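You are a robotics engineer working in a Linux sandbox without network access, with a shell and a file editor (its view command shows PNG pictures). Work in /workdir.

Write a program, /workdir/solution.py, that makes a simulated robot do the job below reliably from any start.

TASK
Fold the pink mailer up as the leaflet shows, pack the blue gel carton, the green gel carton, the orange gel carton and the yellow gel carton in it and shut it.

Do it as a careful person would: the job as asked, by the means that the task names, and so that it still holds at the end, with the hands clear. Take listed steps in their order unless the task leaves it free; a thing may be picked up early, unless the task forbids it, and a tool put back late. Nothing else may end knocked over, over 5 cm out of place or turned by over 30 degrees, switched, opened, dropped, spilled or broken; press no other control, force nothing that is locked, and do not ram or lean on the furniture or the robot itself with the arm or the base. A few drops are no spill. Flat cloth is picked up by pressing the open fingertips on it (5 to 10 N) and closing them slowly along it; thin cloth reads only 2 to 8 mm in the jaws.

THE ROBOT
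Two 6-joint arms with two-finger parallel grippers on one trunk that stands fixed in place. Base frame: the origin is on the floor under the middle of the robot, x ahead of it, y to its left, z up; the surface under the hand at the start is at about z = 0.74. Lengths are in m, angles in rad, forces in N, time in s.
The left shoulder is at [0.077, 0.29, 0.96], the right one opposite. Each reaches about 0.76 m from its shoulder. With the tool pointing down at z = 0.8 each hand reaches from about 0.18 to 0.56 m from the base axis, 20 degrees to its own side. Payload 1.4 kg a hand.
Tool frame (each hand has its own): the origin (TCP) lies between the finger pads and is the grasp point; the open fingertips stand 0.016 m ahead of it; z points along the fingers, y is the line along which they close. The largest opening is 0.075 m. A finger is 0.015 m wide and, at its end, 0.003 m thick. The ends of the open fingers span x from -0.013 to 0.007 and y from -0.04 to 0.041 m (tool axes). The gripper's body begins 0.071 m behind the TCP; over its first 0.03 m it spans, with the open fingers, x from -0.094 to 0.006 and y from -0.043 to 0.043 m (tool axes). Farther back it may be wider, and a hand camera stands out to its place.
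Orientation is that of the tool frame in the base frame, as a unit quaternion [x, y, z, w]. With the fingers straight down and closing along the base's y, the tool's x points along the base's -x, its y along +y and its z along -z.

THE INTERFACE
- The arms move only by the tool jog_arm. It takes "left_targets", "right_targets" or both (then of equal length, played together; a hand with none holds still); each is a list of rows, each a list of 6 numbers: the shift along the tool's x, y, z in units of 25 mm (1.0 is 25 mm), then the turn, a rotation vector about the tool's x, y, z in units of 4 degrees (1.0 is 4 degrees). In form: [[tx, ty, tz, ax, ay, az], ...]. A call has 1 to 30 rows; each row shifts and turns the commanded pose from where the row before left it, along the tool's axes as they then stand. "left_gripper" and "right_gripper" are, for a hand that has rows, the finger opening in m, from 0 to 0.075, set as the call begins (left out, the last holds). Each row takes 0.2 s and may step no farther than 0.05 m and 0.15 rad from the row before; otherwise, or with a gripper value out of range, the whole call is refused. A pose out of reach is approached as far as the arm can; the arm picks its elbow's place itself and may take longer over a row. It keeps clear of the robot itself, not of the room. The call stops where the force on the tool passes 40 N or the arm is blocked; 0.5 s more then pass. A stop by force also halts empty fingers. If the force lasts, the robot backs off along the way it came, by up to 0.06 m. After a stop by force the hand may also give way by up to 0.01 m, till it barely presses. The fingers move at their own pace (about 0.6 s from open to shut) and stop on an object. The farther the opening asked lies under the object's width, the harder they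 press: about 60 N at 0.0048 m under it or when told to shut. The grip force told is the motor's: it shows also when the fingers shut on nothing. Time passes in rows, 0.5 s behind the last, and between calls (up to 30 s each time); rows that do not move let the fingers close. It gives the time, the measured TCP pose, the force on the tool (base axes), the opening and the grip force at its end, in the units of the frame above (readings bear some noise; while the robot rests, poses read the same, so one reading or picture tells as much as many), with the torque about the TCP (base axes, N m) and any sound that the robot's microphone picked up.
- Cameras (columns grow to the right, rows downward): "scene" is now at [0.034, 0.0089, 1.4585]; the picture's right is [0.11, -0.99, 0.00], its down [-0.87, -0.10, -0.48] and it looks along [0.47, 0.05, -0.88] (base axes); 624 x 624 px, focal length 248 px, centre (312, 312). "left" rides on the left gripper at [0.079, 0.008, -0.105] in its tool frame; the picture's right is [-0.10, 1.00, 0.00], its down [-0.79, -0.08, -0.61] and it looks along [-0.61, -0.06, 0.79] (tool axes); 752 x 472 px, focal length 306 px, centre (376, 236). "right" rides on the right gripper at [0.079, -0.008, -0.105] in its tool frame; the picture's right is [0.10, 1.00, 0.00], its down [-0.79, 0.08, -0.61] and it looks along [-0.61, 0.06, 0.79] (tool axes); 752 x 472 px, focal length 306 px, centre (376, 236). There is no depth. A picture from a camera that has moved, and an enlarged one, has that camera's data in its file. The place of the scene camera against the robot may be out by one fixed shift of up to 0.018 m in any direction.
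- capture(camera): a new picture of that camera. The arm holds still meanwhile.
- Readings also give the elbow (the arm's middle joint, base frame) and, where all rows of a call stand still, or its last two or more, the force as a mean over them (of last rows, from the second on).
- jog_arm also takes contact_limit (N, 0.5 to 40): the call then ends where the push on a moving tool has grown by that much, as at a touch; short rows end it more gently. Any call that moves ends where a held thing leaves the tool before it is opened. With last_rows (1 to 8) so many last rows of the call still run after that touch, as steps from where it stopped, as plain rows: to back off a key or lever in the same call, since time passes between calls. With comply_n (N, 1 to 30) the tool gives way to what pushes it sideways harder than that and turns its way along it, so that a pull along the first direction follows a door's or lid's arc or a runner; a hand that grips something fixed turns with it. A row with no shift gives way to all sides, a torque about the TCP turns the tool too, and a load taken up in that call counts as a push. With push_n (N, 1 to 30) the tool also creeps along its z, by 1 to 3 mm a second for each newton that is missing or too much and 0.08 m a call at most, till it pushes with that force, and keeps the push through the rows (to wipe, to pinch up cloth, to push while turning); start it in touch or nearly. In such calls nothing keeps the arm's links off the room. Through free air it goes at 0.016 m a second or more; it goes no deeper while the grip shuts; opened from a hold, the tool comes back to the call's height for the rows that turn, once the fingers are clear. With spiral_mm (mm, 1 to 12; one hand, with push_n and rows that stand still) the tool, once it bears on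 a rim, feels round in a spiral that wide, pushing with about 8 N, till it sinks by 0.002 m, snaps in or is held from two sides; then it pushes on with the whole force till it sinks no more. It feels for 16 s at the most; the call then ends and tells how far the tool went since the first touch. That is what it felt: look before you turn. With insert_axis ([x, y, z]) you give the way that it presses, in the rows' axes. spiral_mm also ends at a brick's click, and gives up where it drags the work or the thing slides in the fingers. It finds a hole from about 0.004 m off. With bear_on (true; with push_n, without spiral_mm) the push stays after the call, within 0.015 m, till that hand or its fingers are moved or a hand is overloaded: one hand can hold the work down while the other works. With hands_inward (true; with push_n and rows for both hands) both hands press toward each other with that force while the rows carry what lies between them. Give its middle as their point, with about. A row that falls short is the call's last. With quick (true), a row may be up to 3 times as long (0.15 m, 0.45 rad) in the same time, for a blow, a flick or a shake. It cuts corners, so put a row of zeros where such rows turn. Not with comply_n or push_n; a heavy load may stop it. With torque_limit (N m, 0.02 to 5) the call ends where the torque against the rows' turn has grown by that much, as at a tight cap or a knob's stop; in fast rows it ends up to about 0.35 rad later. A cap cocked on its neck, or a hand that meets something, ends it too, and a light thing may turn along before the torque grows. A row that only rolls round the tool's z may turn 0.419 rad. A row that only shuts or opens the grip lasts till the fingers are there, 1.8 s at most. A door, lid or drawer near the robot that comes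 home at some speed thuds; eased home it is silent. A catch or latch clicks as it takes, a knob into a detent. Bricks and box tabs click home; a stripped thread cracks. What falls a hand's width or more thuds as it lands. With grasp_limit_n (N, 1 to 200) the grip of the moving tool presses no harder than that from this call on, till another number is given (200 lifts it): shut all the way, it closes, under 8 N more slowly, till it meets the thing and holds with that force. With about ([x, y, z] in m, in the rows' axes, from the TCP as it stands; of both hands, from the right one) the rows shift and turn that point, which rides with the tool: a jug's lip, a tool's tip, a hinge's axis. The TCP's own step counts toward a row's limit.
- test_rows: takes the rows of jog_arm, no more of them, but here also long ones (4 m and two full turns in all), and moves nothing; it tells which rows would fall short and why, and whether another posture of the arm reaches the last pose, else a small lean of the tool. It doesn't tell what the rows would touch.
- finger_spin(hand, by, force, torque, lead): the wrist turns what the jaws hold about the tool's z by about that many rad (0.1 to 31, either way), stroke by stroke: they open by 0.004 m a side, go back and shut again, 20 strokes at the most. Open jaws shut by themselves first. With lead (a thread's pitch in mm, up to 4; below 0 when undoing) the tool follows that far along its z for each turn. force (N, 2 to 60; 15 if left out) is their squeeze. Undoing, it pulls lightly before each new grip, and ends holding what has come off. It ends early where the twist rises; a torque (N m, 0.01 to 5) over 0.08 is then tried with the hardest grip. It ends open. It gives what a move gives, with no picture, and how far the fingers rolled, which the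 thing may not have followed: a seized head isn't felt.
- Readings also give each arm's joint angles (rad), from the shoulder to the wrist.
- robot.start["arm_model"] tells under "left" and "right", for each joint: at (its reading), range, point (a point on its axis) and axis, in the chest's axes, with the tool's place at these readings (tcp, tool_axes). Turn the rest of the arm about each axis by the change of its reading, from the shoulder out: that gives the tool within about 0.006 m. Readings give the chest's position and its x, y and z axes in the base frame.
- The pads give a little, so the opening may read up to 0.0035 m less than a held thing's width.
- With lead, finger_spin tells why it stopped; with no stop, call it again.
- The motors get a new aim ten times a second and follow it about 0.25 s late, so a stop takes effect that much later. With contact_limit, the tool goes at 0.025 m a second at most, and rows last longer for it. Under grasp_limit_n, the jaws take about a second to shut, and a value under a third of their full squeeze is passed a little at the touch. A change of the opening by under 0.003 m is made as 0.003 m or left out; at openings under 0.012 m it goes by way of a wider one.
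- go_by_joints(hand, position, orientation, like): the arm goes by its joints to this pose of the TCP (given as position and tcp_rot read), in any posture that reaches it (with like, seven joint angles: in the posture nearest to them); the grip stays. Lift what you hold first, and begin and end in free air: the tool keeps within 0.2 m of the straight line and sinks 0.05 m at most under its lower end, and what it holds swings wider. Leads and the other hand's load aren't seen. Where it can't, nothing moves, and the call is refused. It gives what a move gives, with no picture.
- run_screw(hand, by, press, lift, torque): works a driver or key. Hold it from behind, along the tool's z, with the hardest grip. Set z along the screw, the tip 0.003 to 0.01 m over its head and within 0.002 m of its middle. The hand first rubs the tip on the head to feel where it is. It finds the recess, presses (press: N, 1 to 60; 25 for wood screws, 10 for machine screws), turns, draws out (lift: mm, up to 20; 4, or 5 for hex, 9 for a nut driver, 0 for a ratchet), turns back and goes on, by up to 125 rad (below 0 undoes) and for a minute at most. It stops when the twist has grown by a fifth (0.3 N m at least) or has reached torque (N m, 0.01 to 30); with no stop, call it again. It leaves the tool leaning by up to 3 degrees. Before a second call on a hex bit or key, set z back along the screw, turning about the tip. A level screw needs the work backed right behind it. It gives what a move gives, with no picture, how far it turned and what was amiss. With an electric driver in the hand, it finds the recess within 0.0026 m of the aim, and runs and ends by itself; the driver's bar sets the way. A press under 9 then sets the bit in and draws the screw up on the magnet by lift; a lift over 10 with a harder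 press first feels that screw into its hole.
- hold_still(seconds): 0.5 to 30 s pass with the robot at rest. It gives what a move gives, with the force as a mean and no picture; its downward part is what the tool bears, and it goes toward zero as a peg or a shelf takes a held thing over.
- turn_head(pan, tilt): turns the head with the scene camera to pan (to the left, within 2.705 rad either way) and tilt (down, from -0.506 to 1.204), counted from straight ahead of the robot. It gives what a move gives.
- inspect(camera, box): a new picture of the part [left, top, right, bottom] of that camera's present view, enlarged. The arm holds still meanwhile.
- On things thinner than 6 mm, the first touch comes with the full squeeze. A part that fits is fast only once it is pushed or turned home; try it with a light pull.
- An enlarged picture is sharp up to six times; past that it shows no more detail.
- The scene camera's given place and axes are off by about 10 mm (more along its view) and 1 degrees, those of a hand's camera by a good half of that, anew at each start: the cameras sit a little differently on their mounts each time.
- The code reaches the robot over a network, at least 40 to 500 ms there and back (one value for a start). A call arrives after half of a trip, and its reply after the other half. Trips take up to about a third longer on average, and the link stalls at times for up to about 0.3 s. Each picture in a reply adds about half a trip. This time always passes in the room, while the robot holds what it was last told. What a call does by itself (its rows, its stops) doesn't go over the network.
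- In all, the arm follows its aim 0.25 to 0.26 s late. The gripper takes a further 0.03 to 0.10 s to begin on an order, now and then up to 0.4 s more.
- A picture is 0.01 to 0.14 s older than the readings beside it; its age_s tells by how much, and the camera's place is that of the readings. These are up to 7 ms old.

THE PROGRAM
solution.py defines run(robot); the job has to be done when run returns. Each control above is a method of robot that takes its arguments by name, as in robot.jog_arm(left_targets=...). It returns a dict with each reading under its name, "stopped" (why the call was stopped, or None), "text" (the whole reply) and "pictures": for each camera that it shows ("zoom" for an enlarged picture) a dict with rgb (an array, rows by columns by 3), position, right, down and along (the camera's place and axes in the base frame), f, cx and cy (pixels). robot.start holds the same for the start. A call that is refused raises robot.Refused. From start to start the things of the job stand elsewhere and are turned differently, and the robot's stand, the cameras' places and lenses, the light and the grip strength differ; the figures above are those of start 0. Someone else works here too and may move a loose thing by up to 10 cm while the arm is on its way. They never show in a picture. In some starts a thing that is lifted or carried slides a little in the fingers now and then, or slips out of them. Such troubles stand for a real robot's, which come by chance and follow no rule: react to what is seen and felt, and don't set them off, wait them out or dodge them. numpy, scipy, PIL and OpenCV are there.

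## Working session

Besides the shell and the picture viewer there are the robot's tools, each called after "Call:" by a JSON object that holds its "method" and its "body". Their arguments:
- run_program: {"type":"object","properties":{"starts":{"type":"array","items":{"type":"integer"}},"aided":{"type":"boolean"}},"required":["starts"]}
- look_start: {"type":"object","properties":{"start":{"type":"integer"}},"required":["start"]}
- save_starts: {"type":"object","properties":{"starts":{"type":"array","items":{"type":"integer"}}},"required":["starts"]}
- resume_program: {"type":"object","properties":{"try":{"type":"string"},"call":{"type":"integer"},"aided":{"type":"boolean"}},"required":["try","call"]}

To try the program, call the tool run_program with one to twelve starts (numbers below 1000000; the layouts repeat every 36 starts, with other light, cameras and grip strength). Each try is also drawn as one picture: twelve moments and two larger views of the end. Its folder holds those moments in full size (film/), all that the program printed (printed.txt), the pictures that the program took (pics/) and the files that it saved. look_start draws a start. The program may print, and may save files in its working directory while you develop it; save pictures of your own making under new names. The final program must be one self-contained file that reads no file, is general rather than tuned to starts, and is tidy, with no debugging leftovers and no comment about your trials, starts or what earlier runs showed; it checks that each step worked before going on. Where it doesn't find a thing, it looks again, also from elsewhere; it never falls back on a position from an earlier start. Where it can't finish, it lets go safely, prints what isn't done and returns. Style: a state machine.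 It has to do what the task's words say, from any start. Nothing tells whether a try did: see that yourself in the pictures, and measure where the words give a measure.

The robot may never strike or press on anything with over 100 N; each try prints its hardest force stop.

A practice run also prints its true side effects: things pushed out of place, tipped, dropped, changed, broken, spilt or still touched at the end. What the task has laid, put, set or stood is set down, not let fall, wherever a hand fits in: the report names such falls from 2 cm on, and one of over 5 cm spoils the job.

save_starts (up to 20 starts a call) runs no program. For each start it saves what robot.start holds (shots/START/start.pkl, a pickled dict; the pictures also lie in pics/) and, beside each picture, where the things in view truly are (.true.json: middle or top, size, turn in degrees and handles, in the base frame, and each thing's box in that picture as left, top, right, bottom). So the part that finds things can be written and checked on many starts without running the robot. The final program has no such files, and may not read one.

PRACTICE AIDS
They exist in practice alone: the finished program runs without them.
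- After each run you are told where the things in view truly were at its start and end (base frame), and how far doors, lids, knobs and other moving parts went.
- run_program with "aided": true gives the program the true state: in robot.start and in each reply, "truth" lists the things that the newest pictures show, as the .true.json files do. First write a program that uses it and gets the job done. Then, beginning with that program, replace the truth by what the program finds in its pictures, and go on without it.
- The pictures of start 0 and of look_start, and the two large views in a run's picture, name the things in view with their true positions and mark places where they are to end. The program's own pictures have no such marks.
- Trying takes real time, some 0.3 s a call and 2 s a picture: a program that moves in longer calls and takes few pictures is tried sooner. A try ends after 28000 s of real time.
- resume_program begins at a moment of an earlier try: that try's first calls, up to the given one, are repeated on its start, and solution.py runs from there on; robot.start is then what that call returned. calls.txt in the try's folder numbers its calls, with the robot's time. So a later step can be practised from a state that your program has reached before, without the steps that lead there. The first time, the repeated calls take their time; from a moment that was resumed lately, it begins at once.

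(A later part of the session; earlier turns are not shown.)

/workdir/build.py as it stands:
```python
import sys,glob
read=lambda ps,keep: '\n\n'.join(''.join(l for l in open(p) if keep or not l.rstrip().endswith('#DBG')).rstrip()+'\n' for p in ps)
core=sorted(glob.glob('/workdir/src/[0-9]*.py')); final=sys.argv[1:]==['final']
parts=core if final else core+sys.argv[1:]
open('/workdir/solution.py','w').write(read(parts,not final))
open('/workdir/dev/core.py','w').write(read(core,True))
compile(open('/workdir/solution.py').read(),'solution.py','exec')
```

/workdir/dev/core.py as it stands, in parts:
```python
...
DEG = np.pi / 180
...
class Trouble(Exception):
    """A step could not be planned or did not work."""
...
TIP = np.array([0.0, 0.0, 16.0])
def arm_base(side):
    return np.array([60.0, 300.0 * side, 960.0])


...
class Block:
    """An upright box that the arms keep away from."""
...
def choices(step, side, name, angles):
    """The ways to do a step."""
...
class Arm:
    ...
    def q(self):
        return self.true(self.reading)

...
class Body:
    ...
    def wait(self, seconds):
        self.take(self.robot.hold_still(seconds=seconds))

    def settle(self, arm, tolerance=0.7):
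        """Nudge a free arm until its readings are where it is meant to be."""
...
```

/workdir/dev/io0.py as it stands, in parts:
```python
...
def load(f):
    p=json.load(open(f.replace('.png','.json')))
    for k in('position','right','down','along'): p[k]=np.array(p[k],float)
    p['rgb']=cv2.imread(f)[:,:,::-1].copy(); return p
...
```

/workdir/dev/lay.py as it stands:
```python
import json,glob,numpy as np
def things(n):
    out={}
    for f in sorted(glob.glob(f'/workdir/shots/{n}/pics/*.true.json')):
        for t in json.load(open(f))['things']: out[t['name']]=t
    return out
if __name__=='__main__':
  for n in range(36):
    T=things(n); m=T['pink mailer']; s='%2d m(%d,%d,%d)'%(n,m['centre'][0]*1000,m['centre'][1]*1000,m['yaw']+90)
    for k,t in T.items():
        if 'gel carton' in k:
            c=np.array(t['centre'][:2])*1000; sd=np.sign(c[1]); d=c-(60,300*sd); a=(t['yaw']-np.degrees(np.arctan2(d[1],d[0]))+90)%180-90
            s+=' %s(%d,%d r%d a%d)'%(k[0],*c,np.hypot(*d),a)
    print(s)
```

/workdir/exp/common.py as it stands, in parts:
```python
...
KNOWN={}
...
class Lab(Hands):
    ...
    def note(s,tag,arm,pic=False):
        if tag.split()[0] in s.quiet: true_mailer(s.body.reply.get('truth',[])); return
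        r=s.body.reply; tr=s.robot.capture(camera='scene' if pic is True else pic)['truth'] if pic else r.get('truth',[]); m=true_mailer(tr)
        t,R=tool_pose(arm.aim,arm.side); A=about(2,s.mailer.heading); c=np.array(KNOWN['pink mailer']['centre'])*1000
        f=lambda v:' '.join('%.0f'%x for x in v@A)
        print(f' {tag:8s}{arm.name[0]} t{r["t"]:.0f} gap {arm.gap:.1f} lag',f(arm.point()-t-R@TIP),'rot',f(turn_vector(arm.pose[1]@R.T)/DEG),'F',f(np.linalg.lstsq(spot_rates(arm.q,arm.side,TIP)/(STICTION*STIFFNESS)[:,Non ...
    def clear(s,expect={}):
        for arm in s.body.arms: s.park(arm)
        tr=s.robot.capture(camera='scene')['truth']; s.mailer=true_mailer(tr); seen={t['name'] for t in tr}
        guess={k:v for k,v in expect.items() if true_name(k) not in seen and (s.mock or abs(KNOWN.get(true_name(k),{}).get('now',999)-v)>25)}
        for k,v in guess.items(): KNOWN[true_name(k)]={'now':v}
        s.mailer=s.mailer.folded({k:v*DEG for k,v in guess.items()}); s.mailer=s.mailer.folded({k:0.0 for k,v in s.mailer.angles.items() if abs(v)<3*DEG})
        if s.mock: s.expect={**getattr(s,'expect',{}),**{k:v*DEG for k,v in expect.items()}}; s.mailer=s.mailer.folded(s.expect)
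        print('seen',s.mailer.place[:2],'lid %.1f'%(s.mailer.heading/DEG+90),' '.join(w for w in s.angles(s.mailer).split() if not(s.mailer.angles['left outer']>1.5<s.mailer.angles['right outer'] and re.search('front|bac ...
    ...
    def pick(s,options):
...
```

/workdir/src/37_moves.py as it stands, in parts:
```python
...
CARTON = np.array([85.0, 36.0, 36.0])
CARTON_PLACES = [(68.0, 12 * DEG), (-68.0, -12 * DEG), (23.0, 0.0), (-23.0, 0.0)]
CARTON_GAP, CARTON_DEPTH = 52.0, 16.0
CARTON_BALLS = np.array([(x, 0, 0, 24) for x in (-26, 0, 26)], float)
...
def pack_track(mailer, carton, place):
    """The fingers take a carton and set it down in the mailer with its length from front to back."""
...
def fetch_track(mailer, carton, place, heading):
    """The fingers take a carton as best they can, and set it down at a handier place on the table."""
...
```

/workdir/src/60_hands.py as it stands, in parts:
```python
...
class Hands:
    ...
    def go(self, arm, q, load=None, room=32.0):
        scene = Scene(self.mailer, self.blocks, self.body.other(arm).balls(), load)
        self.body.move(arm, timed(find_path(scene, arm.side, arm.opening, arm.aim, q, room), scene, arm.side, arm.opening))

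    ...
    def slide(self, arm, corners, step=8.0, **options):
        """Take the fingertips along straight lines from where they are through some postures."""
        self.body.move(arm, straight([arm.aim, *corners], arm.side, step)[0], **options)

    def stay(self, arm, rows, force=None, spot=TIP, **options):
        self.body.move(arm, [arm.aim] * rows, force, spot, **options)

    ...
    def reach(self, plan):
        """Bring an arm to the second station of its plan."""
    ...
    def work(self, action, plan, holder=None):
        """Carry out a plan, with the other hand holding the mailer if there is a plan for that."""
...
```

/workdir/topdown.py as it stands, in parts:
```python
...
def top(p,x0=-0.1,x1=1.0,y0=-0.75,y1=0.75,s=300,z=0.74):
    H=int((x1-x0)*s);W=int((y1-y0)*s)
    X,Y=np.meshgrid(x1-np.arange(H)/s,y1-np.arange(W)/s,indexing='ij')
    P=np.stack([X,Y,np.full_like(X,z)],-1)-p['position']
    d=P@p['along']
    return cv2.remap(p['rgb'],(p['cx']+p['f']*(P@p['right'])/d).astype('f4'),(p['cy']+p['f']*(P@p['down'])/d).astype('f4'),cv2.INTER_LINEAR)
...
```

```bash
cd /workdir && cat >> src/60_hands.py <<'EOF'

    def carry(self, plan):
        """Take a carton, bring it to its place and set it down."""
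        arm, stations, facts, way = self.reach(plan), plan.track.stations, plan.track.facts, plan.ways[0]
        arm.opening = 0.0
        self.stay(arm, 6, grasp_limit_n=CARTON_GRIP)
        self.note('grip', arm)  #DBG
        try:
            self.check_grip(arm)
            arm.load = np.c_[(CARTON_BALLS[:, :3] - facts['spot'][way]) @ facts['grip'][way] + TIP, CARTON_BALLS[:, 3]]
            self.slide(arm, plan.q[2:3], 6.0)
            self.note('lifted', arm)  #DBG
            self.check_grip(arm)
            self.go(arm, plan.q[3], arm.load, 22.0)
            self.slide(arm, plan.q[4:5], 6.0)
            self.body.settle(arm)
            self.note('above', arm, True)  #DBG
            self.check_grip(arm)
            self.slide(arm, plan.q[5:6], 4.0)
            self.stay(arm, 2)
            self.note('down', arm)  #DBG
        finally:
            arm.load = None
        arm.opening = arm.gap + stations[5].gap - CARTON[1]
        self.stay(arm, 3)
        self.note('open', arm)  #DBG
        self.slide(arm, plan.q[6:], 6.0)

    @staticmethod
    def check_grip(arm):
        if not CARTON[1] - 6 < arm.gap < CARTON[1] + 4:
            raise Trouble('the carton is not in the fingers')
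EOF
sed -i 's/^CARTON_GAP, CARTON_DEPTH = 52.0, 16.0/CARTON_GAP, CARTON_DEPTH, CARTON_GRIP = 52.0, 16.0, 8.0/' src/37_moves.py
cat > exp/a.py <<'EOF'
BOX={'front':89,'back':89,**{f'{s} {k}':v for s in('left','right') for k,v in {'outer':90,'top':82,'inner':98,'front ear':90,'back ear':90}.items()}}
FULL={**BOX,'tuck':61,'lid':-17,'left wing':90,'right wing':90}
def cartons(lab):
    lab.clear(FULL)
    out={}
    for k,t in KNOWN.items():
        if 'gel carton' in k: out[k]=Block(np.array(t['centre'])*1000,CARTON-(0,5,3),t['yaw']*DEG)
    print({k.split()[0]:((c.middle-lab.mailer.place)@lab.mailer.axes).round().tolist()+[round((c.heading-lab.mailer.heading)/DEG)] for k,c in out.items()})
    return out
def steps(lab):
    C=lambda step,sd=0,n=None:lab.pick(choices(step,sd,n,lab.mailer.angles))
    if lab.mock: lab.check_grip=lambda arm:None
    place=0
    for attempt in range(6):
        cs=cartons(lab)
        todo=sorted([c for c in cs.values() if np.linalg.norm((c.middle-lab.mailer.place)[:2])>110],key=lambda c:min(np.hypot(*(c.middle-arm_base(s))[:2]) for s in(1,-1)))
        if not todo: break
        c=todo[0]; lab.blocks=todo[1:]; place=4-len(todo)
        try: p=lab.pick([(pack_track(lab.mailer,c,place),None)])
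        except Trouble: print('fetch'); p=lab.pick([(fetch_track(lab.mailer,c,(380,250*sd),-sd*h*DEG),None) for sd in(1,-1) for h in(10,190)])
        lab.carry(p[0]); lab.blocks=todo[1:]
    lab.blocks=[]; print('calls so far',len(lab.body.log)//2)
    lab.work(lab.close,*C('close')); lab.clear()
    lab.body.wait(10); lab.clear()
def run(robot):
    lab=Lab(robot)
    try: steps(lab)
    except Trouble as e: print('TROUBLE',e)
EOF
python3 build.py exp/common.py exp/a.py && python3 dev/mock.py 7 @378,-2,0 | cut -c1-170 | head -30
```

```text
seen [378.  -2.] lid 0.0 lid=-17 tuck=61 Rwing=90 Lwing=90 guessed 16 t 7.6000000000000005
{'blue': [452.0, 41.0, 25.0, 0], 'green': [455.0, 111.0, 25.0, -5], 'orange': [459.0, 181.0, 25.0, -2], 'yellow': [463.0, 251.0, 25.0, -6]}
plan right cost 0.02 tip [452.   41.   74.6] z [ 5.7 -0.  -8.2] x [-8.2 -0.  -5.7]
 grip    r t14 gap 2.7 lag 0 -0 0 rot -0 -0 -0 F 1 0 -3 |  | moved 0 0 -0 0
 lifted  r t17 gap 2.7 lag 0 -0 0 rot -0 -0 -0 F -1 -0 1 |  | moved 0 0 -0 0
 above   r t27 gap 2.7 lag 0 -0 0 rot -0 -0 -0 F 0 1 -3 |  | moved 0 0 -0 0
 down    r t31 gap 2.7 lag 0 -0 0 rot -0 -0 -0 F 0 1 -3 |  | moved 0 0 -0 0
 open    r t33 gap 7.7 lag 0 -0 0 rot -0 -0 -0 F 0 1 -3 |  | moved 0 0 -0 0
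seen [378.  -2.] lid 0.0 lid=-17 tuck=61 Rwing=90 Lwing=90 guessed 16 t 41.4
{'blue': [452.0, 41.0, 25.0, 0], 'green': [455.0, 111.0, 25.0, -5], 'orange': [459.0, 181.0, 25.0, -2], 'yellow': [463.0, 251.0, 25.0, -6]}
plan right cost 0.02 tip [452.   41.   74.6] z [ 5.7 -0.  -8.2] x [-8.2 -0.  -5.7]
 grip    r t48 gap 2.7 lag 0 -0 0 rot -0 -0 -0 F 1 0 -3 |  | moved 0 0 -0 0
 lifted  r t51 gap 2.7 lag 0 -0 0 rot -0 -0 -0 F -1 -0 1 |  | moved 0 0 -0 0
 above   r t61 gap 2.7 lag 0 -0 0 rot -0 -0 -0 F 0 1 -3 |  | moved 0 0 -0 0
 down    r t65 gap 2.7 lag 0 -0 0 rot -0 -0 -0 F 0 1 -3 |  | moved 0 0 -0 0
 open    r t66 gap 7.7 lag 0 -0 0 rot -0 -0 -0 F 0 1 -3 |  | moved 0 0 -0 0
seen [378.  -2.] lid 0.0 lid=-17 tuck=61 Rwing=90 Lwing=90 guessed 16 t 75.2
{'blue': [452.0, 41.0, 25.0, 0], 'green': [455.0, 111.0, 25.0, -5], 'orange': [459.0, 181.0, 25.0, -2], 'yellow': [463.0, 251.0, 25.0, -6]}
plan right cost 0.02 tip [452.   41.   74.6] z [ 5.7 -0.  -8.2] x [-8.2 -0.  -5.7]
 grip    r t82 gap 2.7 lag 0 -0 0 rot -0 -0 -0 F 1 0 -3 |  | moved 0 0 -0 0
 lifted  r t84 gap 2.7 lag 0 -0 0 rot -0 -0 -0 F -1 -0 1 |  | moved 0 0 -0 0
 above   r t95 gap 2.7 lag 0 -0 0 rot -0 -0 -0 F 0 1 -3 |  | moved 0 0 -0 0
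 down    r t99 gap 2.7 lag 0 -0 0 rot -0 -0 -0 F 0 1 -3 |  | moved 0 0 -0 0
 open    r t100 gap 7.7 lag 0 -0 0 rot -0 -0 -0 F 0 1 -3 |  | moved 0 0 -0 0
seen [378.  -2.] lid 0.0 lid=-17 tuck=61 Rwing=90 Lwing=90 guessed 16 t 109.0
{'blue': [452.0, 41.0, 25.0, 0], 'green': [455.0, 111.0, 25.0, -5], 'orange': [459.0, 181.0, 25.0, -2], 'yellow': [463.0, 251.0, 25.0, -6]}
plan right cost 0.02 tip [452.   41.   74.6] z [ 5.7 -0.  -8.2] x [-8.2 -0.  -5.7]
 grip    r t116 gap 2.7 lag 0 -0 0 rot -0 -0 -0 F 1 0 -3 |  | moved 0 0 -0 0
 lifted  r t118 gap 2.7 lag 0 -0 0 rot -0 -0 -0 F -1 -0 1 |  | moved 0 0 -0 0
 above   r t129 gap 2.7 lag 0 -0 0 rot -0 -0 -0 F 0 1 -3 |  | moved 0 0 -0 0
```

Call:
{"method": "resume_program", "body": {"try": "053_start7", "call": 822, "aided": true}}

```text
start 7: the program ran to its end; ended at 2237 s after 149 calls; force stops 0; side effects: none; picture: runs/054_start7/film.png
truly, at the start (base frame, m): pink mailer middle [0.402, -0.069, 0.741], turned -71.0 degrees; blue gel carton middle [0.419, -0.454, 0.766], turned -90.0 degrees; pink mailer inside top [0.406, -0.068, 0.743], turned -71.0 degrees; green gel carton middle [0.489, -0.457, 0.766], turned -95.0 degrees; orange gel carton middle [0.559, -0.461, 0.766], turned -92.0 degrees; yellow gel carton middle [0.629, -0.465, 0.766], turned -96.0 degrees; pink mailer front wall middle [0.309, -0.1, 0.741], turned to 0.0 degrees (shut 90.0, open 0.0); pink mailer left front ear middle [0.267, 0.028, 0.741], turned to -0.0 degrees (shut 90.0, open 0.0); pink mailer left outer wall middle [0.357, 0.064, 0.741], turned to 0.0 degrees (shut 90.0, open 0.0); pink mailer left wall top middle [0.346, 0.097, 0.741], turned to 0.0 degrees (shut 90.0, open 0.0); pink mailer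 left inner wall middle [0.335, 0.129, 0.741], turned to 0.0 degrees (shut 90.0, open 0.0); pink mailer right front ear middle [0.353, -0.227, 0.741], turned to -0.0 degrees (shut 90.0, open 0.0); pink mailer back wall middle [0.495, -0.038, 0.741], turned to -0.0 degrees (shut 90.0, open 0.0); pink mailer left back ear middle [0.451, 0.09, 0.741], turned to 0.0 degrees (shut 90.0, open 0.0); pink mailer right outer wall middle [0.446, -0.202, 0.741], turned to 0.0 degrees (shut 90.0, open 0.0); pink mailer right wall top middle [0.458, -0.235, 0.741], turned to 0.0 degrees (shut 90.0, open 0.0)
truly, at the end (base frame, m): carton board middle [0.524, -0.459, 0.744], turned -93.0 degrees
truly, parts that move: pink mailer front wall turns from 90 (shut) to 0 (open) degrees: 0 at the start, 0 to 89.5 on the way, 89.3 at the end; pink mailer left front ear turns from 90 (shut) to 0 (open) degrees: -0 at the start, -0 to -0 on the way, -0 at the end; pink mailer left outer wall turns from 90 (shut) to 0 (open) degrees: 0 at the start, 0 to 89.6 on the way, 89.6 at the end; pink mailer left wall top turns from 90 (shut) to 0 (open) degrees: 0 at the start, 0 to 84.7 on the way, 84.7 at the end; pink mailer left inner wall turns from 90 (shut) to 0 (open) degrees: 0 at the start, 0 to 94.6 on the way, 94.6 at the end; pink mailer right front ear turns from 90 (shut) to 0 (open) degrees: -0 at the start, -0 to -0 on the way, -0 at the end; pink mailer back wall turns from 90 (shut) to 0 (open) degrees: -0 at the start, -0 to 91.2 on the way, 91 at the end; pink mailer left back ear turns from 90 (shut) to 0 (open) degrees: 0 at the start, 0 to 0 on the way, 0 at the end
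  r t2085 gap 35.3 lag -1 -0 -1 rot 0 0 0 F 1 -0 -2 |  | moved 0 0 -0 -0
 open    r t2087 gap 59.7 lag -1 -0 -1 rot 0 -0 0 F 1 -0 -2 |  | moved 0 0 -0 -0
seen [378.  -2.] lid 0.0 lid=-17 tuck=61 Rwing=92 Lwing=88 t 2094.0
{'blue': [73.0, -0.0, 20.0, 91], 'green': [-64.0, 1.0, 20.0, 91], 'orange': [26.0, 1.0, 20.0, 90], 'yellow': [249.0, -3.0, 17.0, -80]}
plan right cost 0.01 tip [249.   -3.   66.6] z [-0.8  4.6 -8.8] x [ 1.5 -8.7 -4.7]
 grip    r t2109 gap 35.3 lag -2 1 -0 rot 0 0 0 F -0 1 -2 |  | moved 0 0 -0 -0
 lifted  r t2112 gap 35.3 lag -2 -4 -2 rot -1 0 1 F 0 -2 6 |  | moved 0 0 -0 -0
 above   r t2127 gap 35.3 lag 0 -0 -0 rot 0 -0 0 F 0 -0 2 |  | moved 0 0 -0 -0
 down    r t2133 gap 35.3 lag 0 -2 2 rot 0 -0 0 F -1 2 -5 |  | moved 0 0 -0 -0
 open    r t2134 gap 40.3 lag 1 -2 2 rot -0 -0 0 F -1 2 -4 |  | moved 0 0 -0 0
seen [378.  -2.] lid 0.0 lid=-17 tuck=61 Rwing=92 Lwing=88 t 2147.6
{'blue': [73.0, -0.0, 20.0, 91], 'green': [-68.0, 1.0, 20.0, 88], 'orange': [27.0, 1.0, 20.0, 91], 'yellow': [-21.0, -6.0, 20.0, -90]}
calls so far 101
plan left cost 0.03 tip [ -0.  102.4 215.1] z [ 8.3 -1.4 -5.4] x [-5.6 -2.1 -8. ]
 at 2    l t2166 gap 50.5 lag -0 0 -2 rot -1 0 0 F 1 0 -1 | lid=-15 tuck=64 | moved 0 0 -0 0
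 at 3    l t2169 gap 50.5 lag -1 -3 -3 rot -1 0 -0 F 0 -0 -2 | back=90 lid=-7 tuck=79 | moved 0 0 -0 0
 at 4    l t2172 gap 43.7 lag 1 -4 3 rot -1 -0 -0 F 1 -1 -5 | lid=-3 tuck=100 | moved 0 0 -0 0
 at 5    l t2178 gap 44.1 lag 0 5 -0 rot 1 -0 0 F 0 0 -3 | lid=10 tuck=113 | moved 0 0 -0 0
 at 6    l t2182 gap 41.4 lag 1 7 5 rot 1 -0 0 F 1 1 -5 | back=91 lid=24 tuck=116 | moved 0 0 -0 0
 at 7    l t2186 gap 41.4 lag -1 -3 -4 rot -0 0 0 F 0 2 -6 | lid=50 tuck=117 | moved 0 0 -0 0
 at 8    l t2188 gap 41.4 lag -1 -2 -5 rot -1 0 -0 F -0 1 -2 | lid=64 tuck=115 | moved 0 3 -0 0
 at 9    l t2190 gap 41.4 lag -3 11 2 rot 2 0 1 F -0 1 -4 | lid=68 tuck=112 | moved -1 15 -0 -1
 at 10   l t2194 gap 61.2 lag -3 -11 -3 rot -2 0 -0 F -0 -2 -1 | lid=78 tuck=99 | moved -4 -6 -0 4
 at 11   l t2196 gap 61.2 lag -3 -7 -3 rot -1 1 -0 F 0 0 -4 | lid=85 tuck=94 | moved -4 -6 -0 4
 at 12   l t2198 gap 60.8 lag -4 -6 -1 rot -1 1 -0 F 1 2 -6 | lid=91 tuck=89 Lwing=89 | moved -4 -6 -0 4
 held    l t2209 gap 60.8 lag -3 -6 -2 rot -1 1 -0 F 1 2 -6 |  | moved -4 -6 -0 4
 at 13   l t2211 gap 60.8 lag 7 7 6 rot 2 -1 0 F 0 -0 3 |  | moved -4 -6 -0 4
seen [372.   2.] lid 4.0 lid=91 tuck=89 Rwing=92 Lwing=89 t 2224.6
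seen [372.   2.] lid 4.0 lid=91 tuck=89 Rwing=92 Lwing=89 t 2236.3
```

View /workdir/runs/054_start7/film.png

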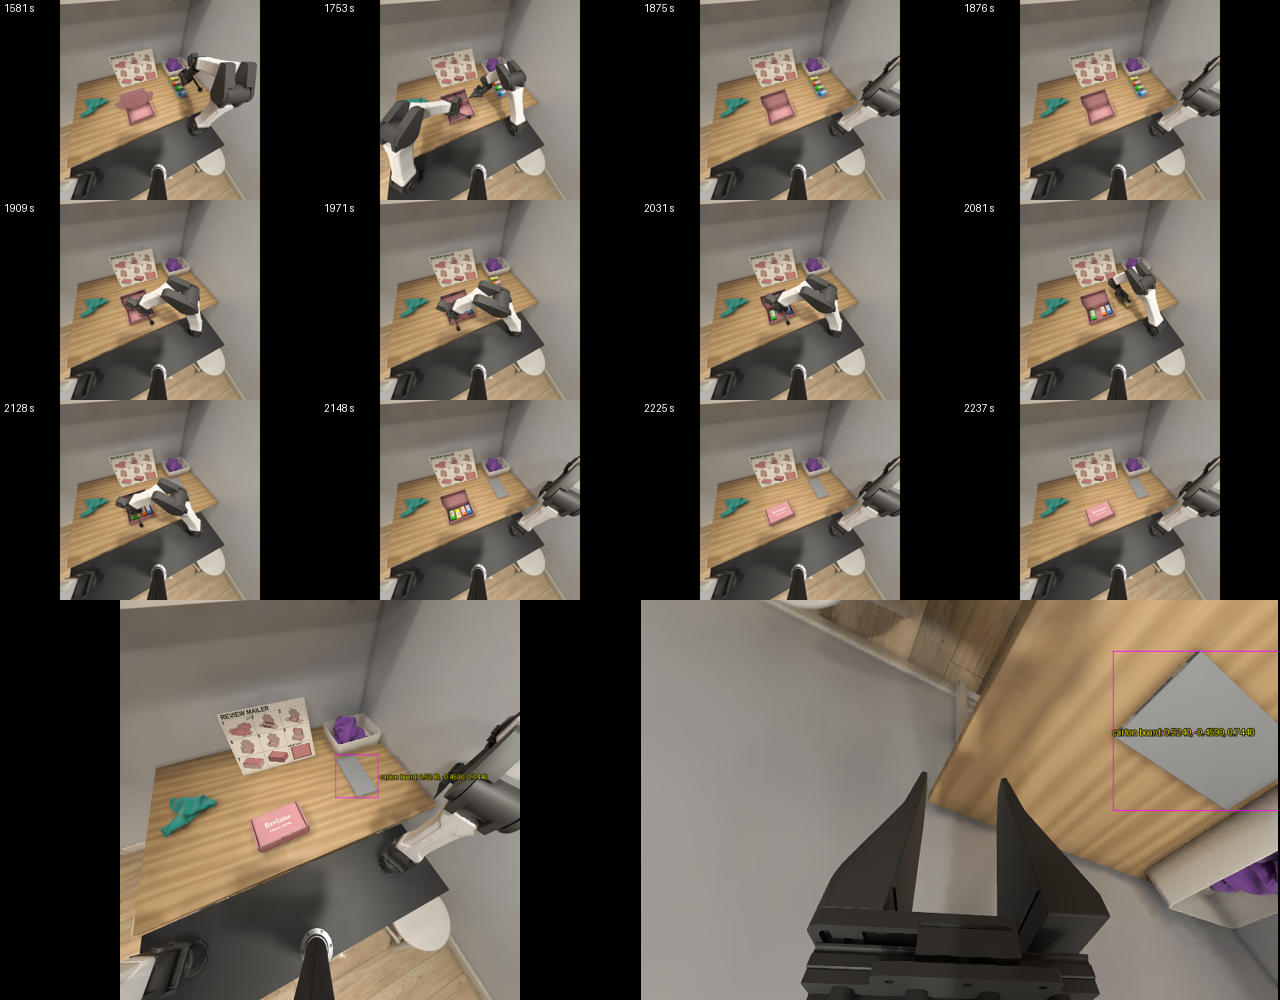

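```bash
cd /workdir
head -40 runs/054_start7/printed.txt | cut -c1-160; ls runs/054_start7/film runs/054_start7/pics | head -60
```

```text
seen [378.  -2.] lid 0.0 lid=-17 tuck=61 Rwing=90 Lwing=90 guessed 16 t 1878.5
{'blue': [452.0, 41.0, 25.0, 0], 'green': [455.0, 111.0, 25.0, -5], 'orange': [459.0, 181.0, 25.0, -2], 'yellow': [463.0, 251.0, 25.0, -6]}
plan right cost 0.02 tip [452.   41.   74.6] z [ 5.7 -0.  -8.2] x [-8.2 -0.  -5.7]
 grip    r t1888 gap 35.3 lag -1 -1 -1 rot -0 0 0 F 0 -0 -1 | Rtop=81 Rinner=99 Rwing=92 | moved 0 0 -0 -0
 lifted  r t1891 gap 35.3 lag -2 -3 -3 rot -1 0 0 F -1 -0 2 |  | moved 0 0 -0 -0
 above   r t1909 gap 35.3 lag 0 -0 1 rot -0 -0 -0 F -0 -1 2 | Ltop=85 Linner=95 Lwing=88 | moved 0 0 -0 -0
 down    r t1914 gap 35.3 lag 1 -2 -1 rot -0 -0 -0 F 0 1 -2 |  | moved 0 0 -0 -0
 open    r t1916 gap 40.7 lag 2 -2 -2 rot -0 -0 0 F 0 1 -2 |  | moved 0 0 -0 0
seen [378.  -2.] lid 0.0 lid=-17 tuck=61 Rwing=92 Lwing=88 t 1928.3
{'blue': [72.0, -0.0, 20.0, 90], 'green': [455.0, 111.0, 25.0, -5], 'orange': [459.0, 181.0, 25.0, -2], 'yellow': [463.0, 251.0, 25.0, -6]}
plan right cost 0.02 tip [455.  110.9  74.1] z [ 5.8  0.2 -8.2] x [-8.1  1.2 -5.7]
 grip    r t1943 gap 35.7 lag -0 3 1 rot 0 -0 0 F 0 -0 0 |  | moved 0 0 -0 0
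 lifted  r t1946 gap 35.7 lag -1 -3 -5 rot -1 -0 0 F -1 -0 4 |  | moved 0 0 -0 0
 above   r t1971 gap 35.7 lag -0 -1 -0 rot -0 0 -0 F 1 -1 3 |  | moved 0 0 -0 0
 down    r t1976 gap 35.7 lag 0 -4 0 rot -1 -0 0 F -2 2 -4 |  | moved 0 0 -0 0
 open    r t1978 gap 40.7 lag -1 -3 0 rot -0 0 0 F -1 1 -3 |  | moved 0 0 -0 -0
seen [378.  -2.] lid 0.0 lid=-17 tuck=61 Rwing=92 Lwing=88 t 1993.5
{'blue': [72.0, -0.0, 20.0, 90], 'green': [-64.0, 1.0, 20.0, 91], 'orange': [459.0, 181.0, 25.0, -2], 'yellow': [463.0, 251.0, 25.0, -6]}
plan right cost 0.01 tip [459.  181.   74.6] z [ 4.7 -0.2 -8.8] x [-8.8  0.3 -4.7]
 grip    r t2008 gap 35.3 lag -3 -0 -2 rot -0 0 0 F -0 0 1 |  | moved 0 0 -0 0
 lifted  r t2011 gap 35.3 lag -4 -0 -6 rot -1 0 0 F -0 -0 2 |  | moved 0 0 -0 0
 above   r t2031 gap 35.3 lag 2 -1 -1 rot -0 -0 -0 F 1 0 -0 |  | moved 0 0 -0 -0
 down    r t2036 gap 35.3 lag 1 -3 -2 rot -0 -1 0 F -1 2 -4 |  | moved 0 0 -0 -0
 open    r t2038 gap 40.7 lag 2 -2 -3 rot -0 -1 0 F -0 1 -3 |  | moved 0 0 -0 -0
seen [378.  -2.] lid 0.0 lid=-17 tuck=61 Rwing=92 Lwing=88 t 2051.4
{'blue': [73.0, -0.0, 20.0, 91], 'green': [-64.0, 1.0, 20.0, 91], 'orange': [26.0, 1.0, 20.0, 90], 'yellow': [463.0, 251.0, 25.0, -6]}
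fetch
plan right cost 0.05 tip [463.  250.9  72.9] z [ 1.5  2.6 -9.5] x [ 9.8 -1.4  1.2]
 grip    r t2069 gap 39.9 lag -1 1 3 rot -0 0 -0 F -0 0 1 |  | moved 0 0 -0 0
 lifted  r t2072 gap 35.3 lag -3 -3 -9 rot -1 0 0 F -1 -1 3 |  | moved 0 0 -0 0
 above   r t2081 gap 35.3 lag 0 -0 -1 rot -0 -0 0 F -0 0 1 |  | moved 0 0 -0 -0
 down    r t2085 gap 35.3 lag -1 -0 -1 rot 0 0 0 F 1 -0 -2 |  | moved 0 0 -0 -0
 open    r t2087 gap 59.7 lag -1 -0 -1 rot 0 -0 0 F 1 -0 -2 |  | moved 0 0 -0 -0
seen [378.  -2.] lid 0.0 lid=-17 tuck=61 Rwing=92 Lwing=88 t 2094.0
{'blue': [73.0, -0.0, 20.0, 91], 'green': [-64.0, 1.0, 20.0, 91], 'orange': [26.0, 1.0, 20.0, 90], 'yellow': [249.0, -3.0, 17.0, -80]}
plan right cost 0.01 tip [249.   -3.   66.6] z [-0.8  4.6 -8.8] x [ 1.5 -8.7 -4.7]
 grip    r t2109 gap 35.3 lag -2 1 -0 rot 0 0 0 F -0 1 -2 |  | moved 0 0 -0 -0
 lifted  r t2112 gap 35.3 lag -2 -4 -2 rot -1 0 1 F 0 -2 6 |  | moved 0 0 -0 -0
 above   r t2127 gap 35.3 lag 0 -0 -0 rot 0 -0 0 F 0 -0 2 |  | moved 0 0 -0 -0
 down    r t2133 gap 35.3 lag 0 -2 2 rot 0 -0 0 F -1 2 -5 |  | moved 0 0 -0 -0
runs/054_start7/film:
00_1581s.png
01_1753s.png
02_1875s.png
03_1876s.png
04_1909s.png
05_1971s.png
06_2031s.png
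07_2081s.png
08_2128s.png
09_2148s.png
10_2225s.png
11_2237s.png

runs/054_start7/pics:
1011_scene.json
1011_scene.png
1018_scene.json
1018_scene.png
1046_scene.json
1046_scene.png
1053_scene.json
1053_scene.png
1055_scene.json
1055_scene.png
906_scene.json
906_scene.png
907_scene.json
907_scene.png
910_scene.json
910_scene.png
923_scene.json
923_scene.png
930_scene.json
930_scene.png
947_scene.json
947_scene.png
954_scene.json
954_scene.png
970_scene.json
970_scene.png
977_scene.json
977_scene.png
990_scene.json
990_scene.png
996_scene.json
996_scene.png
```

```bash
cd /workdir && cat topdown.py | head -40; python3 - <<'EOF'
import sys; sys.path.insert(0,'dev')
from lay import things
import collections
c=collections.Counter()
for n in range(36):
    for k in things(n):
        if 'mailer' not in k: c[k]+=1
print(c)
T=things(0)
for k,t in T.items():
    if 'mailer ' not in k: print(t)
EOF
cat dev/card0.py dev/t4.py dev/t5.py exp/cal1.py dev/io0.py
```

```text
import pickle,numpy as np,cv2
def top(p,x0=-0.1,x1=1.0,y0=-0.75,y1=0.75,s=300,z=0.74):
    H=int((x1-x0)*s);W=int((y1-y0)*s)
    X,Y=np.meshgrid(x1-np.arange(H)/s,y1-np.arange(W)/s,indexing='ij')
    P=np.stack([X,Y,np.full_like(X,z)],-1)-p['position']
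    d=P@p['along']
    return cv2.remap(p['rgb'],(p['cx']+p['f']*(P@p['right'])/d).astype('f4'),(p['cy']+p['f']*(P@p['down'])/d).astype('f4'),cv2.INTER_LINEAR)
if __name__=='__main__':
  ims=[]
  for i in range(36):
    d=pickle.load(open(f'shots/{i}/start.pkl','rb'))
    im=top(d['pictures']['scene']).copy()
    f=lambda x,y:(int((0.75-y)*300),int((1.0-x)*300))
    for y in(0.3,-0.3):
        cv2.circle(im,f(0.06,y),4,(255,0,0),-1); cv2.circle(im,f(0.06,y),150,(255,0,0),1)
    cv2.drawMarker(im,f(0.35,0),(0,0,255)); cv2.putText(im,str(i),(5,25),0,0.8,(255,255,0),2)
    ims.append(im)
  for k in range(2):
    a=ims[18*k:18*k+18]+[ims[0]*0]*2
    cv2.imwrite(f'pics/top{k}.png',np.vstack([np.hstack(a[4*r:4*r+4]) for r in range(5)])[:,:,::-1])
Counter({'blue gel carton': 36, 'green gel carton': 36, 'orange gel carton': 36, 'yellow gel carton': 36, 'carton board': 2})
{'name': 'pink mailer', 'centre': [0.347, 0.139, 0.741], 'size': [0.216, 0.133, 0.003], 'yaw': -13.0, 'tilt': 0, 'foot_top_z': [0.74, 0.743], 'box': [246, 290, 312, 362]}
{'name': 'blue gel carton', 'centre': [0.666, -0.195, 0.766], 'size': [0.085, 0.036, 0.036], 'yaw': 9.0, 'tilt': 0, 'foot_top_z': [0.748, 0.784], 'box': [378, 237, 392, 262]}
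{'name': 'green gel carton', 'centre': [0.659, -0.125, 0.766], 'size': [0.085, 0.036, 0.036], 'yaw': 4.0, 'tilt': 0, 'foot_top_z': [0.748, 0.784], 'box': [361, 237, 374, 262]}
{'name': 'orange gel carton', 'centre': [0.651, -0.056, 0.766], 'size': [0.085, 0.036, 0.036], 'yaw': 7.0, 'tilt': 0, 'foot_top_z': [0.748, 0.784], 'box': [341, 237, 354, 262]}
{'name': 'yellow gel carton', 'centre': [0.644, 0.014, 0.766], 'size': [0.085, 0.036, 0.036], 'yaw': 3.0, 'tilt': 0, 'foot_top_z': [0.748, 0.784], 'box': [322, 236, 334, 262]}
import numpy as np,cv2
from scipy.ndimage import map_coordinates
from lib0 import ex,rv,Rz
HALF=[(0,-118.5),(5.5,-120),(9.5,-124),(11,-129.5),(105,-129.5),(105.3,-127.8),(142.2,-125.1),(167.2,-111.8),(167.2,-73.3),(163.5,-69.8),None,(171.3,-68),(171.5,-64.2),(178,-64.2),(238.7,-60.8),(238.7,-48),(241.7,-45.8),(241.7,-25),(238.7,-22.6),
(238.7,22.6),(241.7,25),(241.7,45.8),(238.7,48),(238.7,60.8),(178,64.2),(171.5,64.2),(171.3,68),None,(163.5,69.8),(167.2,73.3),(167.2,111.8),(142.2,125.1),(105.3,127.8),None,(97.7,132),(106.1,133.8),(115.5,138.9),(124.8,147.3),(134.1,158.4),(143.3,174.2),(150.6,187.2),(150.6,233.5),(97.2,251.7),(96.6,258.5),(92.4,258.5),(92.4,292),None,(70,315),(0,315),None,
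(99.8,21.5),(99.8,48.8),(103.9,48.8),(103.9,21.5),(99.8,21.5),None,(99.8,-48.8),(99.8,-21.5),(103.9,-21.5),(103.9,-48.8),(99.8,-48.8)]
def flat_samples(step=4):
    P=[];N=[];I=[]
    for k,(a,b) in enumerate(zip(HALF,HALF[1:])):
        if a is None or b is None: continue
        a,b=np.array(a,float),np.array(b,float); L=np.linalg.norm(b-a)
        if L<4: continue
        n=max(1,int(L/step)); t=(b-a)/L
        for s in(1,-1):
            for i in range(n):
                p=a+(b-a)*(i+.5)/n; P.append([s*p[0],p[1],2.8]); N.append([s*t[1],-t[0],0]); I.append(k)
    return np.array(P),np.array(N),np.array(I)
def cam(p):
    R=np.array([p['right'],p['down'],p['along']]).T; u,s,v=np.linalg.svd(R)
    return np.array(p['position'])*1000,u@v
def proj(p,c,R,P):
    q=(P-c)@R; z=np.maximum(q[...,2],1)
    return np.stack([p['cx']-.5+p['f']*q[...,0]/z,p['cy']-.5+p['f']*q[...,1]/z],-1),q[...,2]
def pink(rgb,s=0.8):
    a=np.log(cv2.GaussianBlur(rgb.astype('f4'),(0,0),s)+12)
    return a[...,0]+a[...,2]-2*a[...,1],a.mean(-1)
def fit(p,c0,R0,P,N,sched=(40,30,20,12,8,5,3,3),sig=(20,0.08)):
    "camera pose (in the frame of P) from pink outline"
    K,L=pink(p['rgb']); x=np.zeros(6); H,W=K.shape
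    piv=c0+R0[:,2]*130
    def pose(x): D=ex(x[3:]); return piv+x[:3]+D@(c0-piv),D@R0
    for rng in sched:
        c,R=pose(x); a,z=proj(p,c,R,P); b,_=proj(p,c,R,P+0.5*np.cross([0,0,1],N)); e,_=proj(p,c,R,P+0.5*N)
        t=b-a; t/=np.linalg.norm(t,axis=1,keepdims=True)+1e-9; n=np.c_[t[:,1],-t[:,0]]; n*=np.sign(((e-a)*n).sum(1))[:,None]
        ok=(z>20)&(a[:,0]>3)&(a[:,0]<W-4)&(a[:,1]>3)&(a[:,1]<H-4)
        s=np.arange(-rng-2,rng+2.1,0.5); Q=a[:,None]+s[None,:,None]*n[:,None]
        k=map_coordinates(K,[Q[...,1],Q[...,0]],order=1,mode='nearest'); l=map_coordinates(L,[Q[...,1],Q[...,0]],order=1,mode='nearest')
        f=k+0.5*l; g=f[:,:-4]-f[:,4:]; sm=s[2:-2]
        j=(g*np.exp(-0.5*(sm/rng)**2)).argmax(1); i=np.arange(len(j)); jj=np.clip(j,1,len(sm)-2)
        g0,g1,g2=g[i,jj-1],g[i,jj],g[i,jj+1]; d=sm[jj]+0.25*np.clip((g2-g0)/np.maximum(2*g1-g0-g2,1e-6),-2,2)
        out=np.minimum(jj+10,len(s)-1)
        ok&=(g1>0.15)&(k[i,np.maximum(jj-2,0)]>0.15)&~((l[i,out]<4.1)&(l[i,-1]<4.1)&(rng>0))
        tgt=(a*n).sum(1)+d
        for it in range(4):
            r=(proj(p,*pose(x),P)[0]*n).sum(1)-tgt
            J=np.stack([((proj(p,*pose(x+h),P)[0]*n).sum(1)-tgt-r)/h.sum() for h in np.diag([.1]*3+[1e-3]*3)],1)
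            sc=rng/4; w=ok/(1+(r/sc)**2)**2/max(sc,1)**2
            pr=np.diag(1/np.repeat(sig,3)**2)
            A=J.T@(w[:,None]*J)+pr; x=x-np.linalg.solve(A,J.T@(w*r)+pr@x)
    inl=ok&(abs(r)<1.5)
    return *pose(x),dict(r=r,ok=ok,inl=inl,a=a,cov=np.linalg.inv(A),rms=r[inl].std(),n=n,z=z)
import sys,pickle; sys.path.insert(0,'/workdir/dev')
from core import *
import card0
np.set_printoptions(suppress=True,precision=2,linewidth=200)
shots,log,place,heading=pickle.load(open('/workdir/runs/018_start7/cal.pkl','rb'))
P,N,I=card0.flat_samples(); o=np.r_[place[:2],740.]; Rb=about(2,heading)
D=[]
for name,q,gap,p in shots:
    side=1 if name=='left' else -1
    c,R=card0.cam(p); c1,R1,f=card0.fit(p,Rb.T@(c-o),Rb.T@R,P,N,sig=(30,0.08))
    tcp,ax=tool_pose(q,side)
    print(name,np.degrees(q).round(0),f['inl'].sum(),round(f['rms'],2),np.sqrt(np.diag(f['cov']))[:3],ax.T@(c-tcp),np.degrees(turn_vector(ax.T@R)))
    D.append((side,q,c1,R1,ax.T@(c-tcp),ax.T@R))
pickle.dump((D,place,heading),open('/workdir/dev/cal7.pkl','wb'))
import sys,pickle; sys.path.insert(0,'/workdir/dev')
from core import *
np.set_printoptions(suppress=True,precision=2,linewidth=200)
D,place,heading=pickle.load(open('/workdir/dev/cal7.pkl','rb'))
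def resid(x,mode):
    out=[]
    for side,q,c1,R1,MC,MR in D:
        y=x[:12] if side==1 else x[12:24]
        flex=FLEX_PER_NM.copy()
        if mode>=1: flex=flex+DEG*x[27:33]
        p,R=tool_pose(q+y[:6]*DEG-flex*gravity_load(q),side)
        MRr=turn(y[9:12]*DEG)@MR
        B=about(2,heading+x[26]*DEG); cc=np.r_[place[:2]+x[24:26],740]+B@c1; RR=B@R1
        Rt=RR@MRr.T; pt=cc-Rt@(MC+y[6:9])
        out.append(np.r_[p+R@TIP-pt-Rt@TIP,np.degrees(turn_vector(R@Rt.T))*3])
    return np.r_[np.ravel(out),x/np.r_[([2]*6+[6]*3+[1]*3)*2,[20 if mode==2 else .5]*2,5 if mode==2 else .3,[1]*6]*0.7]
for mode in(0,1,2):
    s=least_squares(resid,np.zeros(33),args=(mode,)); r=s.fun[:-33].reshape(-1,6)
    print(mode,'L',s.x[:12],'\n  R',s.x[12:24],'\n  box',s.x[24:27],'flex',s.x[27:],'rms',np.sqrt((r**2).mean(0)))
    if mode==1: print(r.round(1))
print(place,heading/DEG)
import pickle
np.set_printoptions(suppress=True,precision=2,linewidth=200)
def true_mailer(truth):
    m=[t for t in truth if t['name']=='pink mailer'][0]
    return Mailer.lying(m['centre'][0]*1000,m['centre'][1]*1000,m['yaw']*DEG)
def run(robot):
    body=Body(robot); m=true_mailer(robot.start['truth']); shots=[]; rng=np.random.default_rng(3)
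    props=[Block(np.array(t['centre'])*1000,(130,100,60),t['yaw']*DEG) for t in robot.start['truth'] if 'carton' in t['name']]
    def go(arm,q,room=20):
        path=find_path(Scene(m,props,body.other(arm).balls()),arm.side,75,arm.aim,q,room)
        body.send({arm:arm.as_read(timed(path,arm.side,35))}); arm.aim=q
    park={a:np.array([a.side*1.2,0.1,1.7,1.3,0,0]) for a in body.arms}
    for arm in body.arms: body.anchor(arm,arm.reading); print(body.reply['text'][:300])
    for arm in body.arms: go(arm,park[arm])
    for arm in body.arms[::-1]:
        for n in range(8):
            while True:
                az=np.arctan2(*(m.place-arm_base(arm.side))[1::-1])
                axes=tool_axes(np.r_[rng.normal(size=2)*0.5,-1],about(2,az+np.pi+rng.uniform(-1.7,1.7))[:,0])
                q=arm.posture(m.point('base',[rng.uniform(-120,120),rng.uniform(-80,100),rng.uniform(50,130)]),axes)
                if joint_room(q)>0.12 and Scene(m,props).room(q,arm.side,75,wanted=40)[0]>=40: break
            arm.opening=75*(n%2)
            go(arm,q)
            for k in range(4):
                q2=q+rng.normal(size=6)*[.015,.015,.02,.04,.04,.05]
                body.send({arm:arm.as_read(timed([arm.aim,q2],arm.side,8))}); arm.aim=q2
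                if k==1: body.take(robot.hold_still(seconds=3))
            shots.append((arm.name,arm.reading,arm.gap,robot.capture(camera=arm.name)['pictures'][arm.name]))
        go(arm,park[arm])
    pickle.dump((shots,body.log,m.place,m.heading),open('cal.pkl','wb'))
import json,glob,numpy as np,cv2
def load(f):
    p=json.load(open(f.replace('.png','.json')))
    for k in('position','right','down','along'): p[k]=np.array(p[k],float)
    p['rgb']=cv2.imread(f)[:,:,::-1].copy(); return p
def run(n): return sorted(glob.glob(f'/workdir/runs/{n}*'))[-1]
```

```bash
cd /workdir && python3 - <<'EOF'
import pickle,numpy as np,cv2
from topdown import top
ims=[]
for i in range(36):
    d=pickle.load(open(f'shots/{i}/start.pkl','rb'))
    s=200
    im=top(d['pictures']['scene'],x0=0.0,x1=1.1,y0=-0.75,y1=0.75,s=s).copy()
    f=lambda x,y:(int((0.75-y)*s),int((1.1-x)*s))
    cv2.drawMarker(im,f(0.38,0),(0,0,255),markerSize=8); cv2.putText(im,str(i),(5,20),0,0.7,(255,255,0),2)
    ims.append(im)
cv2.imwrite('pics/a.png',np.vstack([np.hstack(ims[6*r:6*r+6]) for r in range(6)])[:,:,::-1])
EOF
```

```text
(no output)
```

View /workdir/pics/a.png

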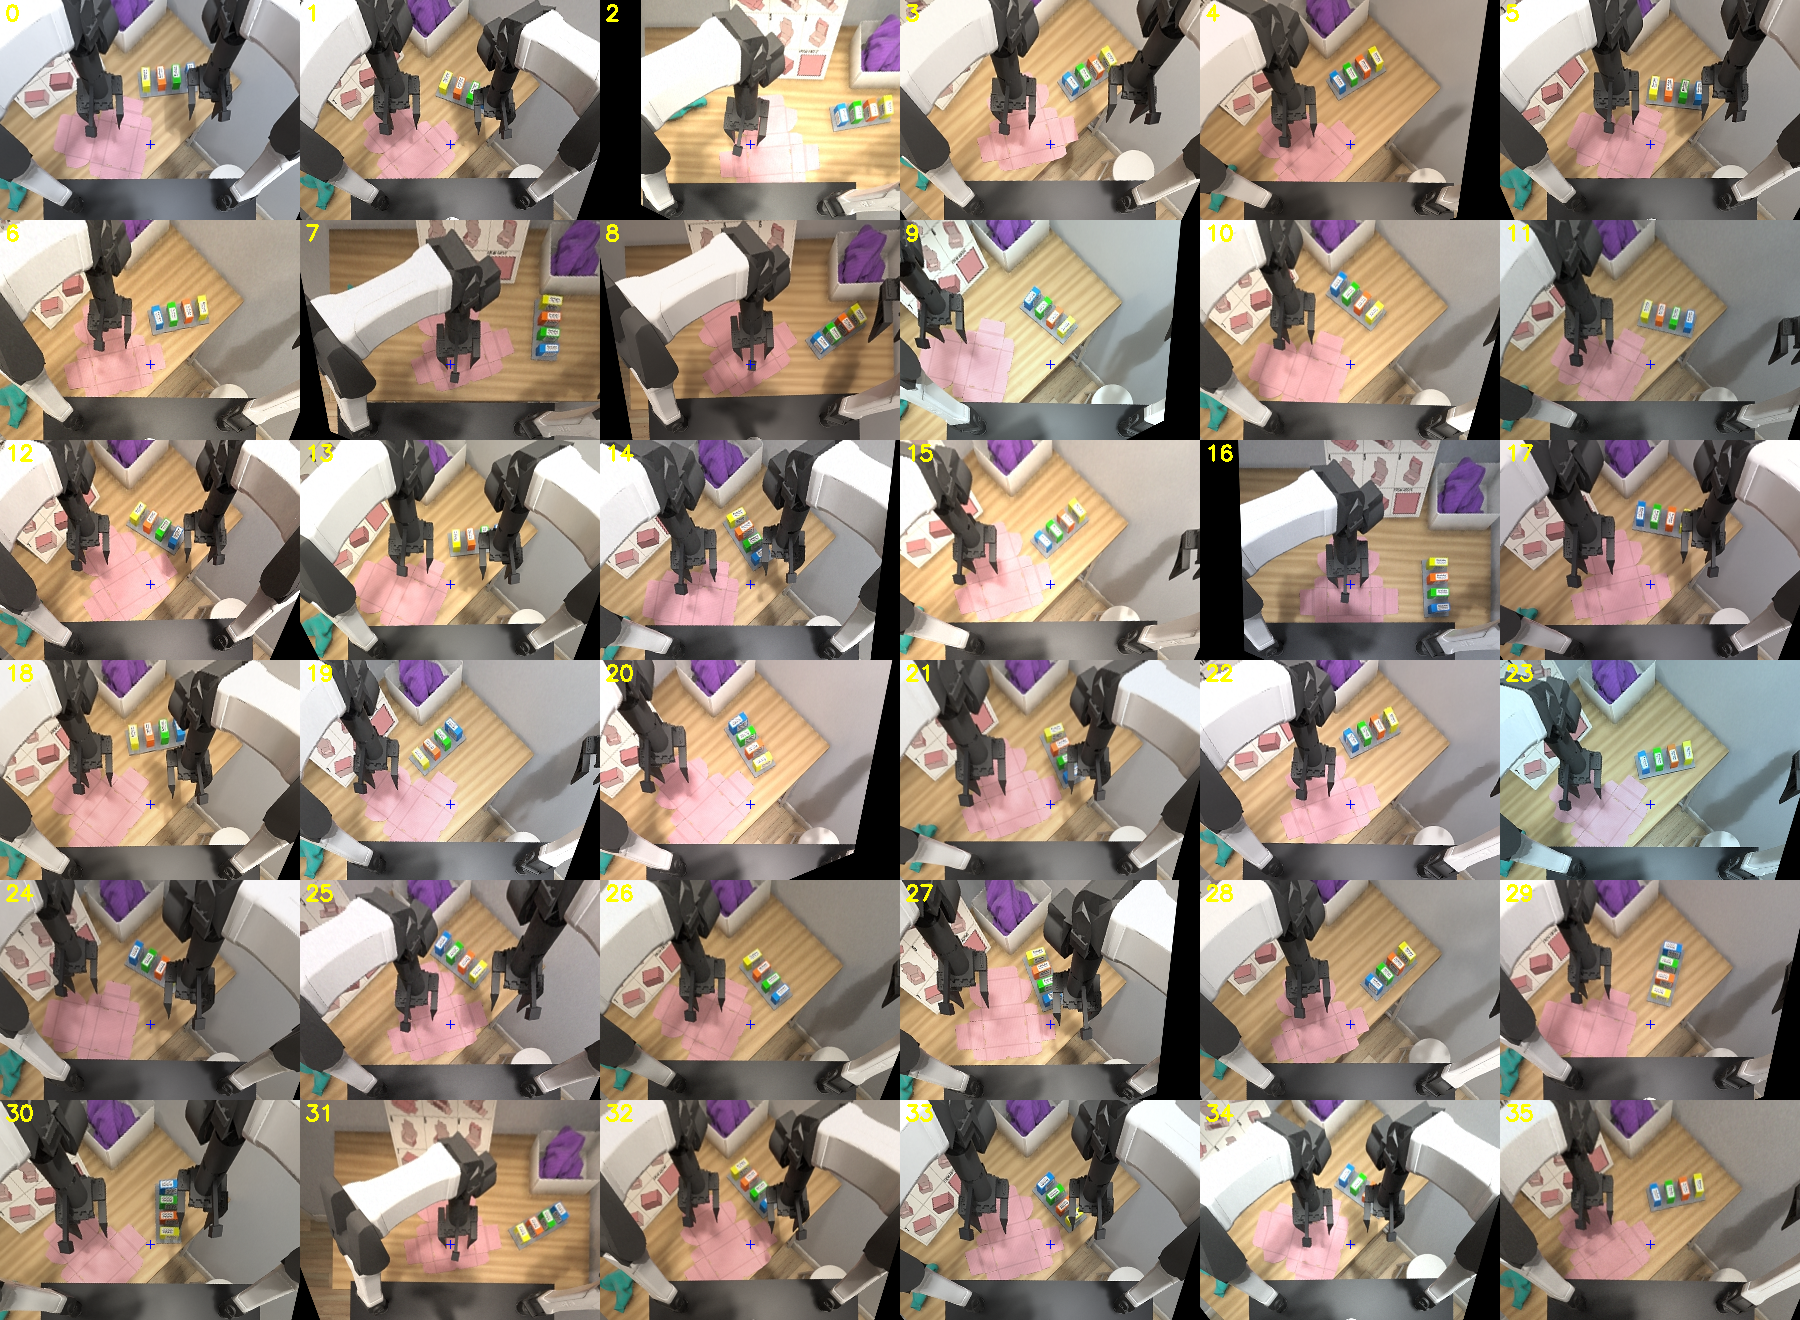

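```bash
cd /workdir && ls runs/*/pics/*zoom*.png | awk -F/ '{print $2}' | uniq -c | tr '\n' ' '; f=$(ls runs/*/pics/*zoom*.json | tail -1); cat $f | head -c 900; echo; python3 -c "
import cv2,glob
for f in sorted(glob.glob('runs/*/pics/*zoom*.png'))[-3:]: print(f,cv2.imread(f).shape)"; ls runs/018_start7 runs/016*
```

```text
      5 003_start2       4 004_start16      10 005_start3       4 006_start7      15 016_start7       2 042_start7       3 046_start7       1 049_start7 {"position": [0.034, -0.0339, 1.4649], "right": [-0.389, -0.9213, -0.0001], "down": [-0.7755, 0.3275, -0.5397], "along": [0.4972, -0.2098, -0.8419], "f": 995.4, "cx": 553.8, "cy": 436.8, "age_s": 0.019}
runs/046_start7/pics/679_zoom.png (472, 752, 3)
runs/046_start7/pics/682_zoom.png (472, 752, 3)
runs/049_start7/pics/741_zoom.png (624, 624, 3)
runs/016_start7:
calls.txt
film
film.png
pics
printed.txt
solution.py

runs/018_start7:
cal.pkl
calls.txt
film
film.png
pics
printed.txt
solution.py
```

```bash
cd /workdir && python3 - <<'EOF'
import cv2,glob,json,numpy as np
fs=[f for f in sorted(glob.glob('runs/04*/pics/*zoom*.png')) if cv2.imread(f).shape[0]==624]+sorted(glob.glob('runs/003*/pics/*zoom*.png'))[:1]
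print(fs,[json.load(open(f[:-3]+'json'))['f'] for f in fs])
ims=[cv2.imread(f) for f in fs]; ims=[i for i in ims if i.shape[:2]==(624,624)][-3:]
cv2.imwrite('pics/a.png',np.hstack(ims))
EOF
```

```text
['runs/049_start7/pics/741_zoom.png', 'runs/003_start2/pics/003_zoom.png'] [995.4, 888.6]
```

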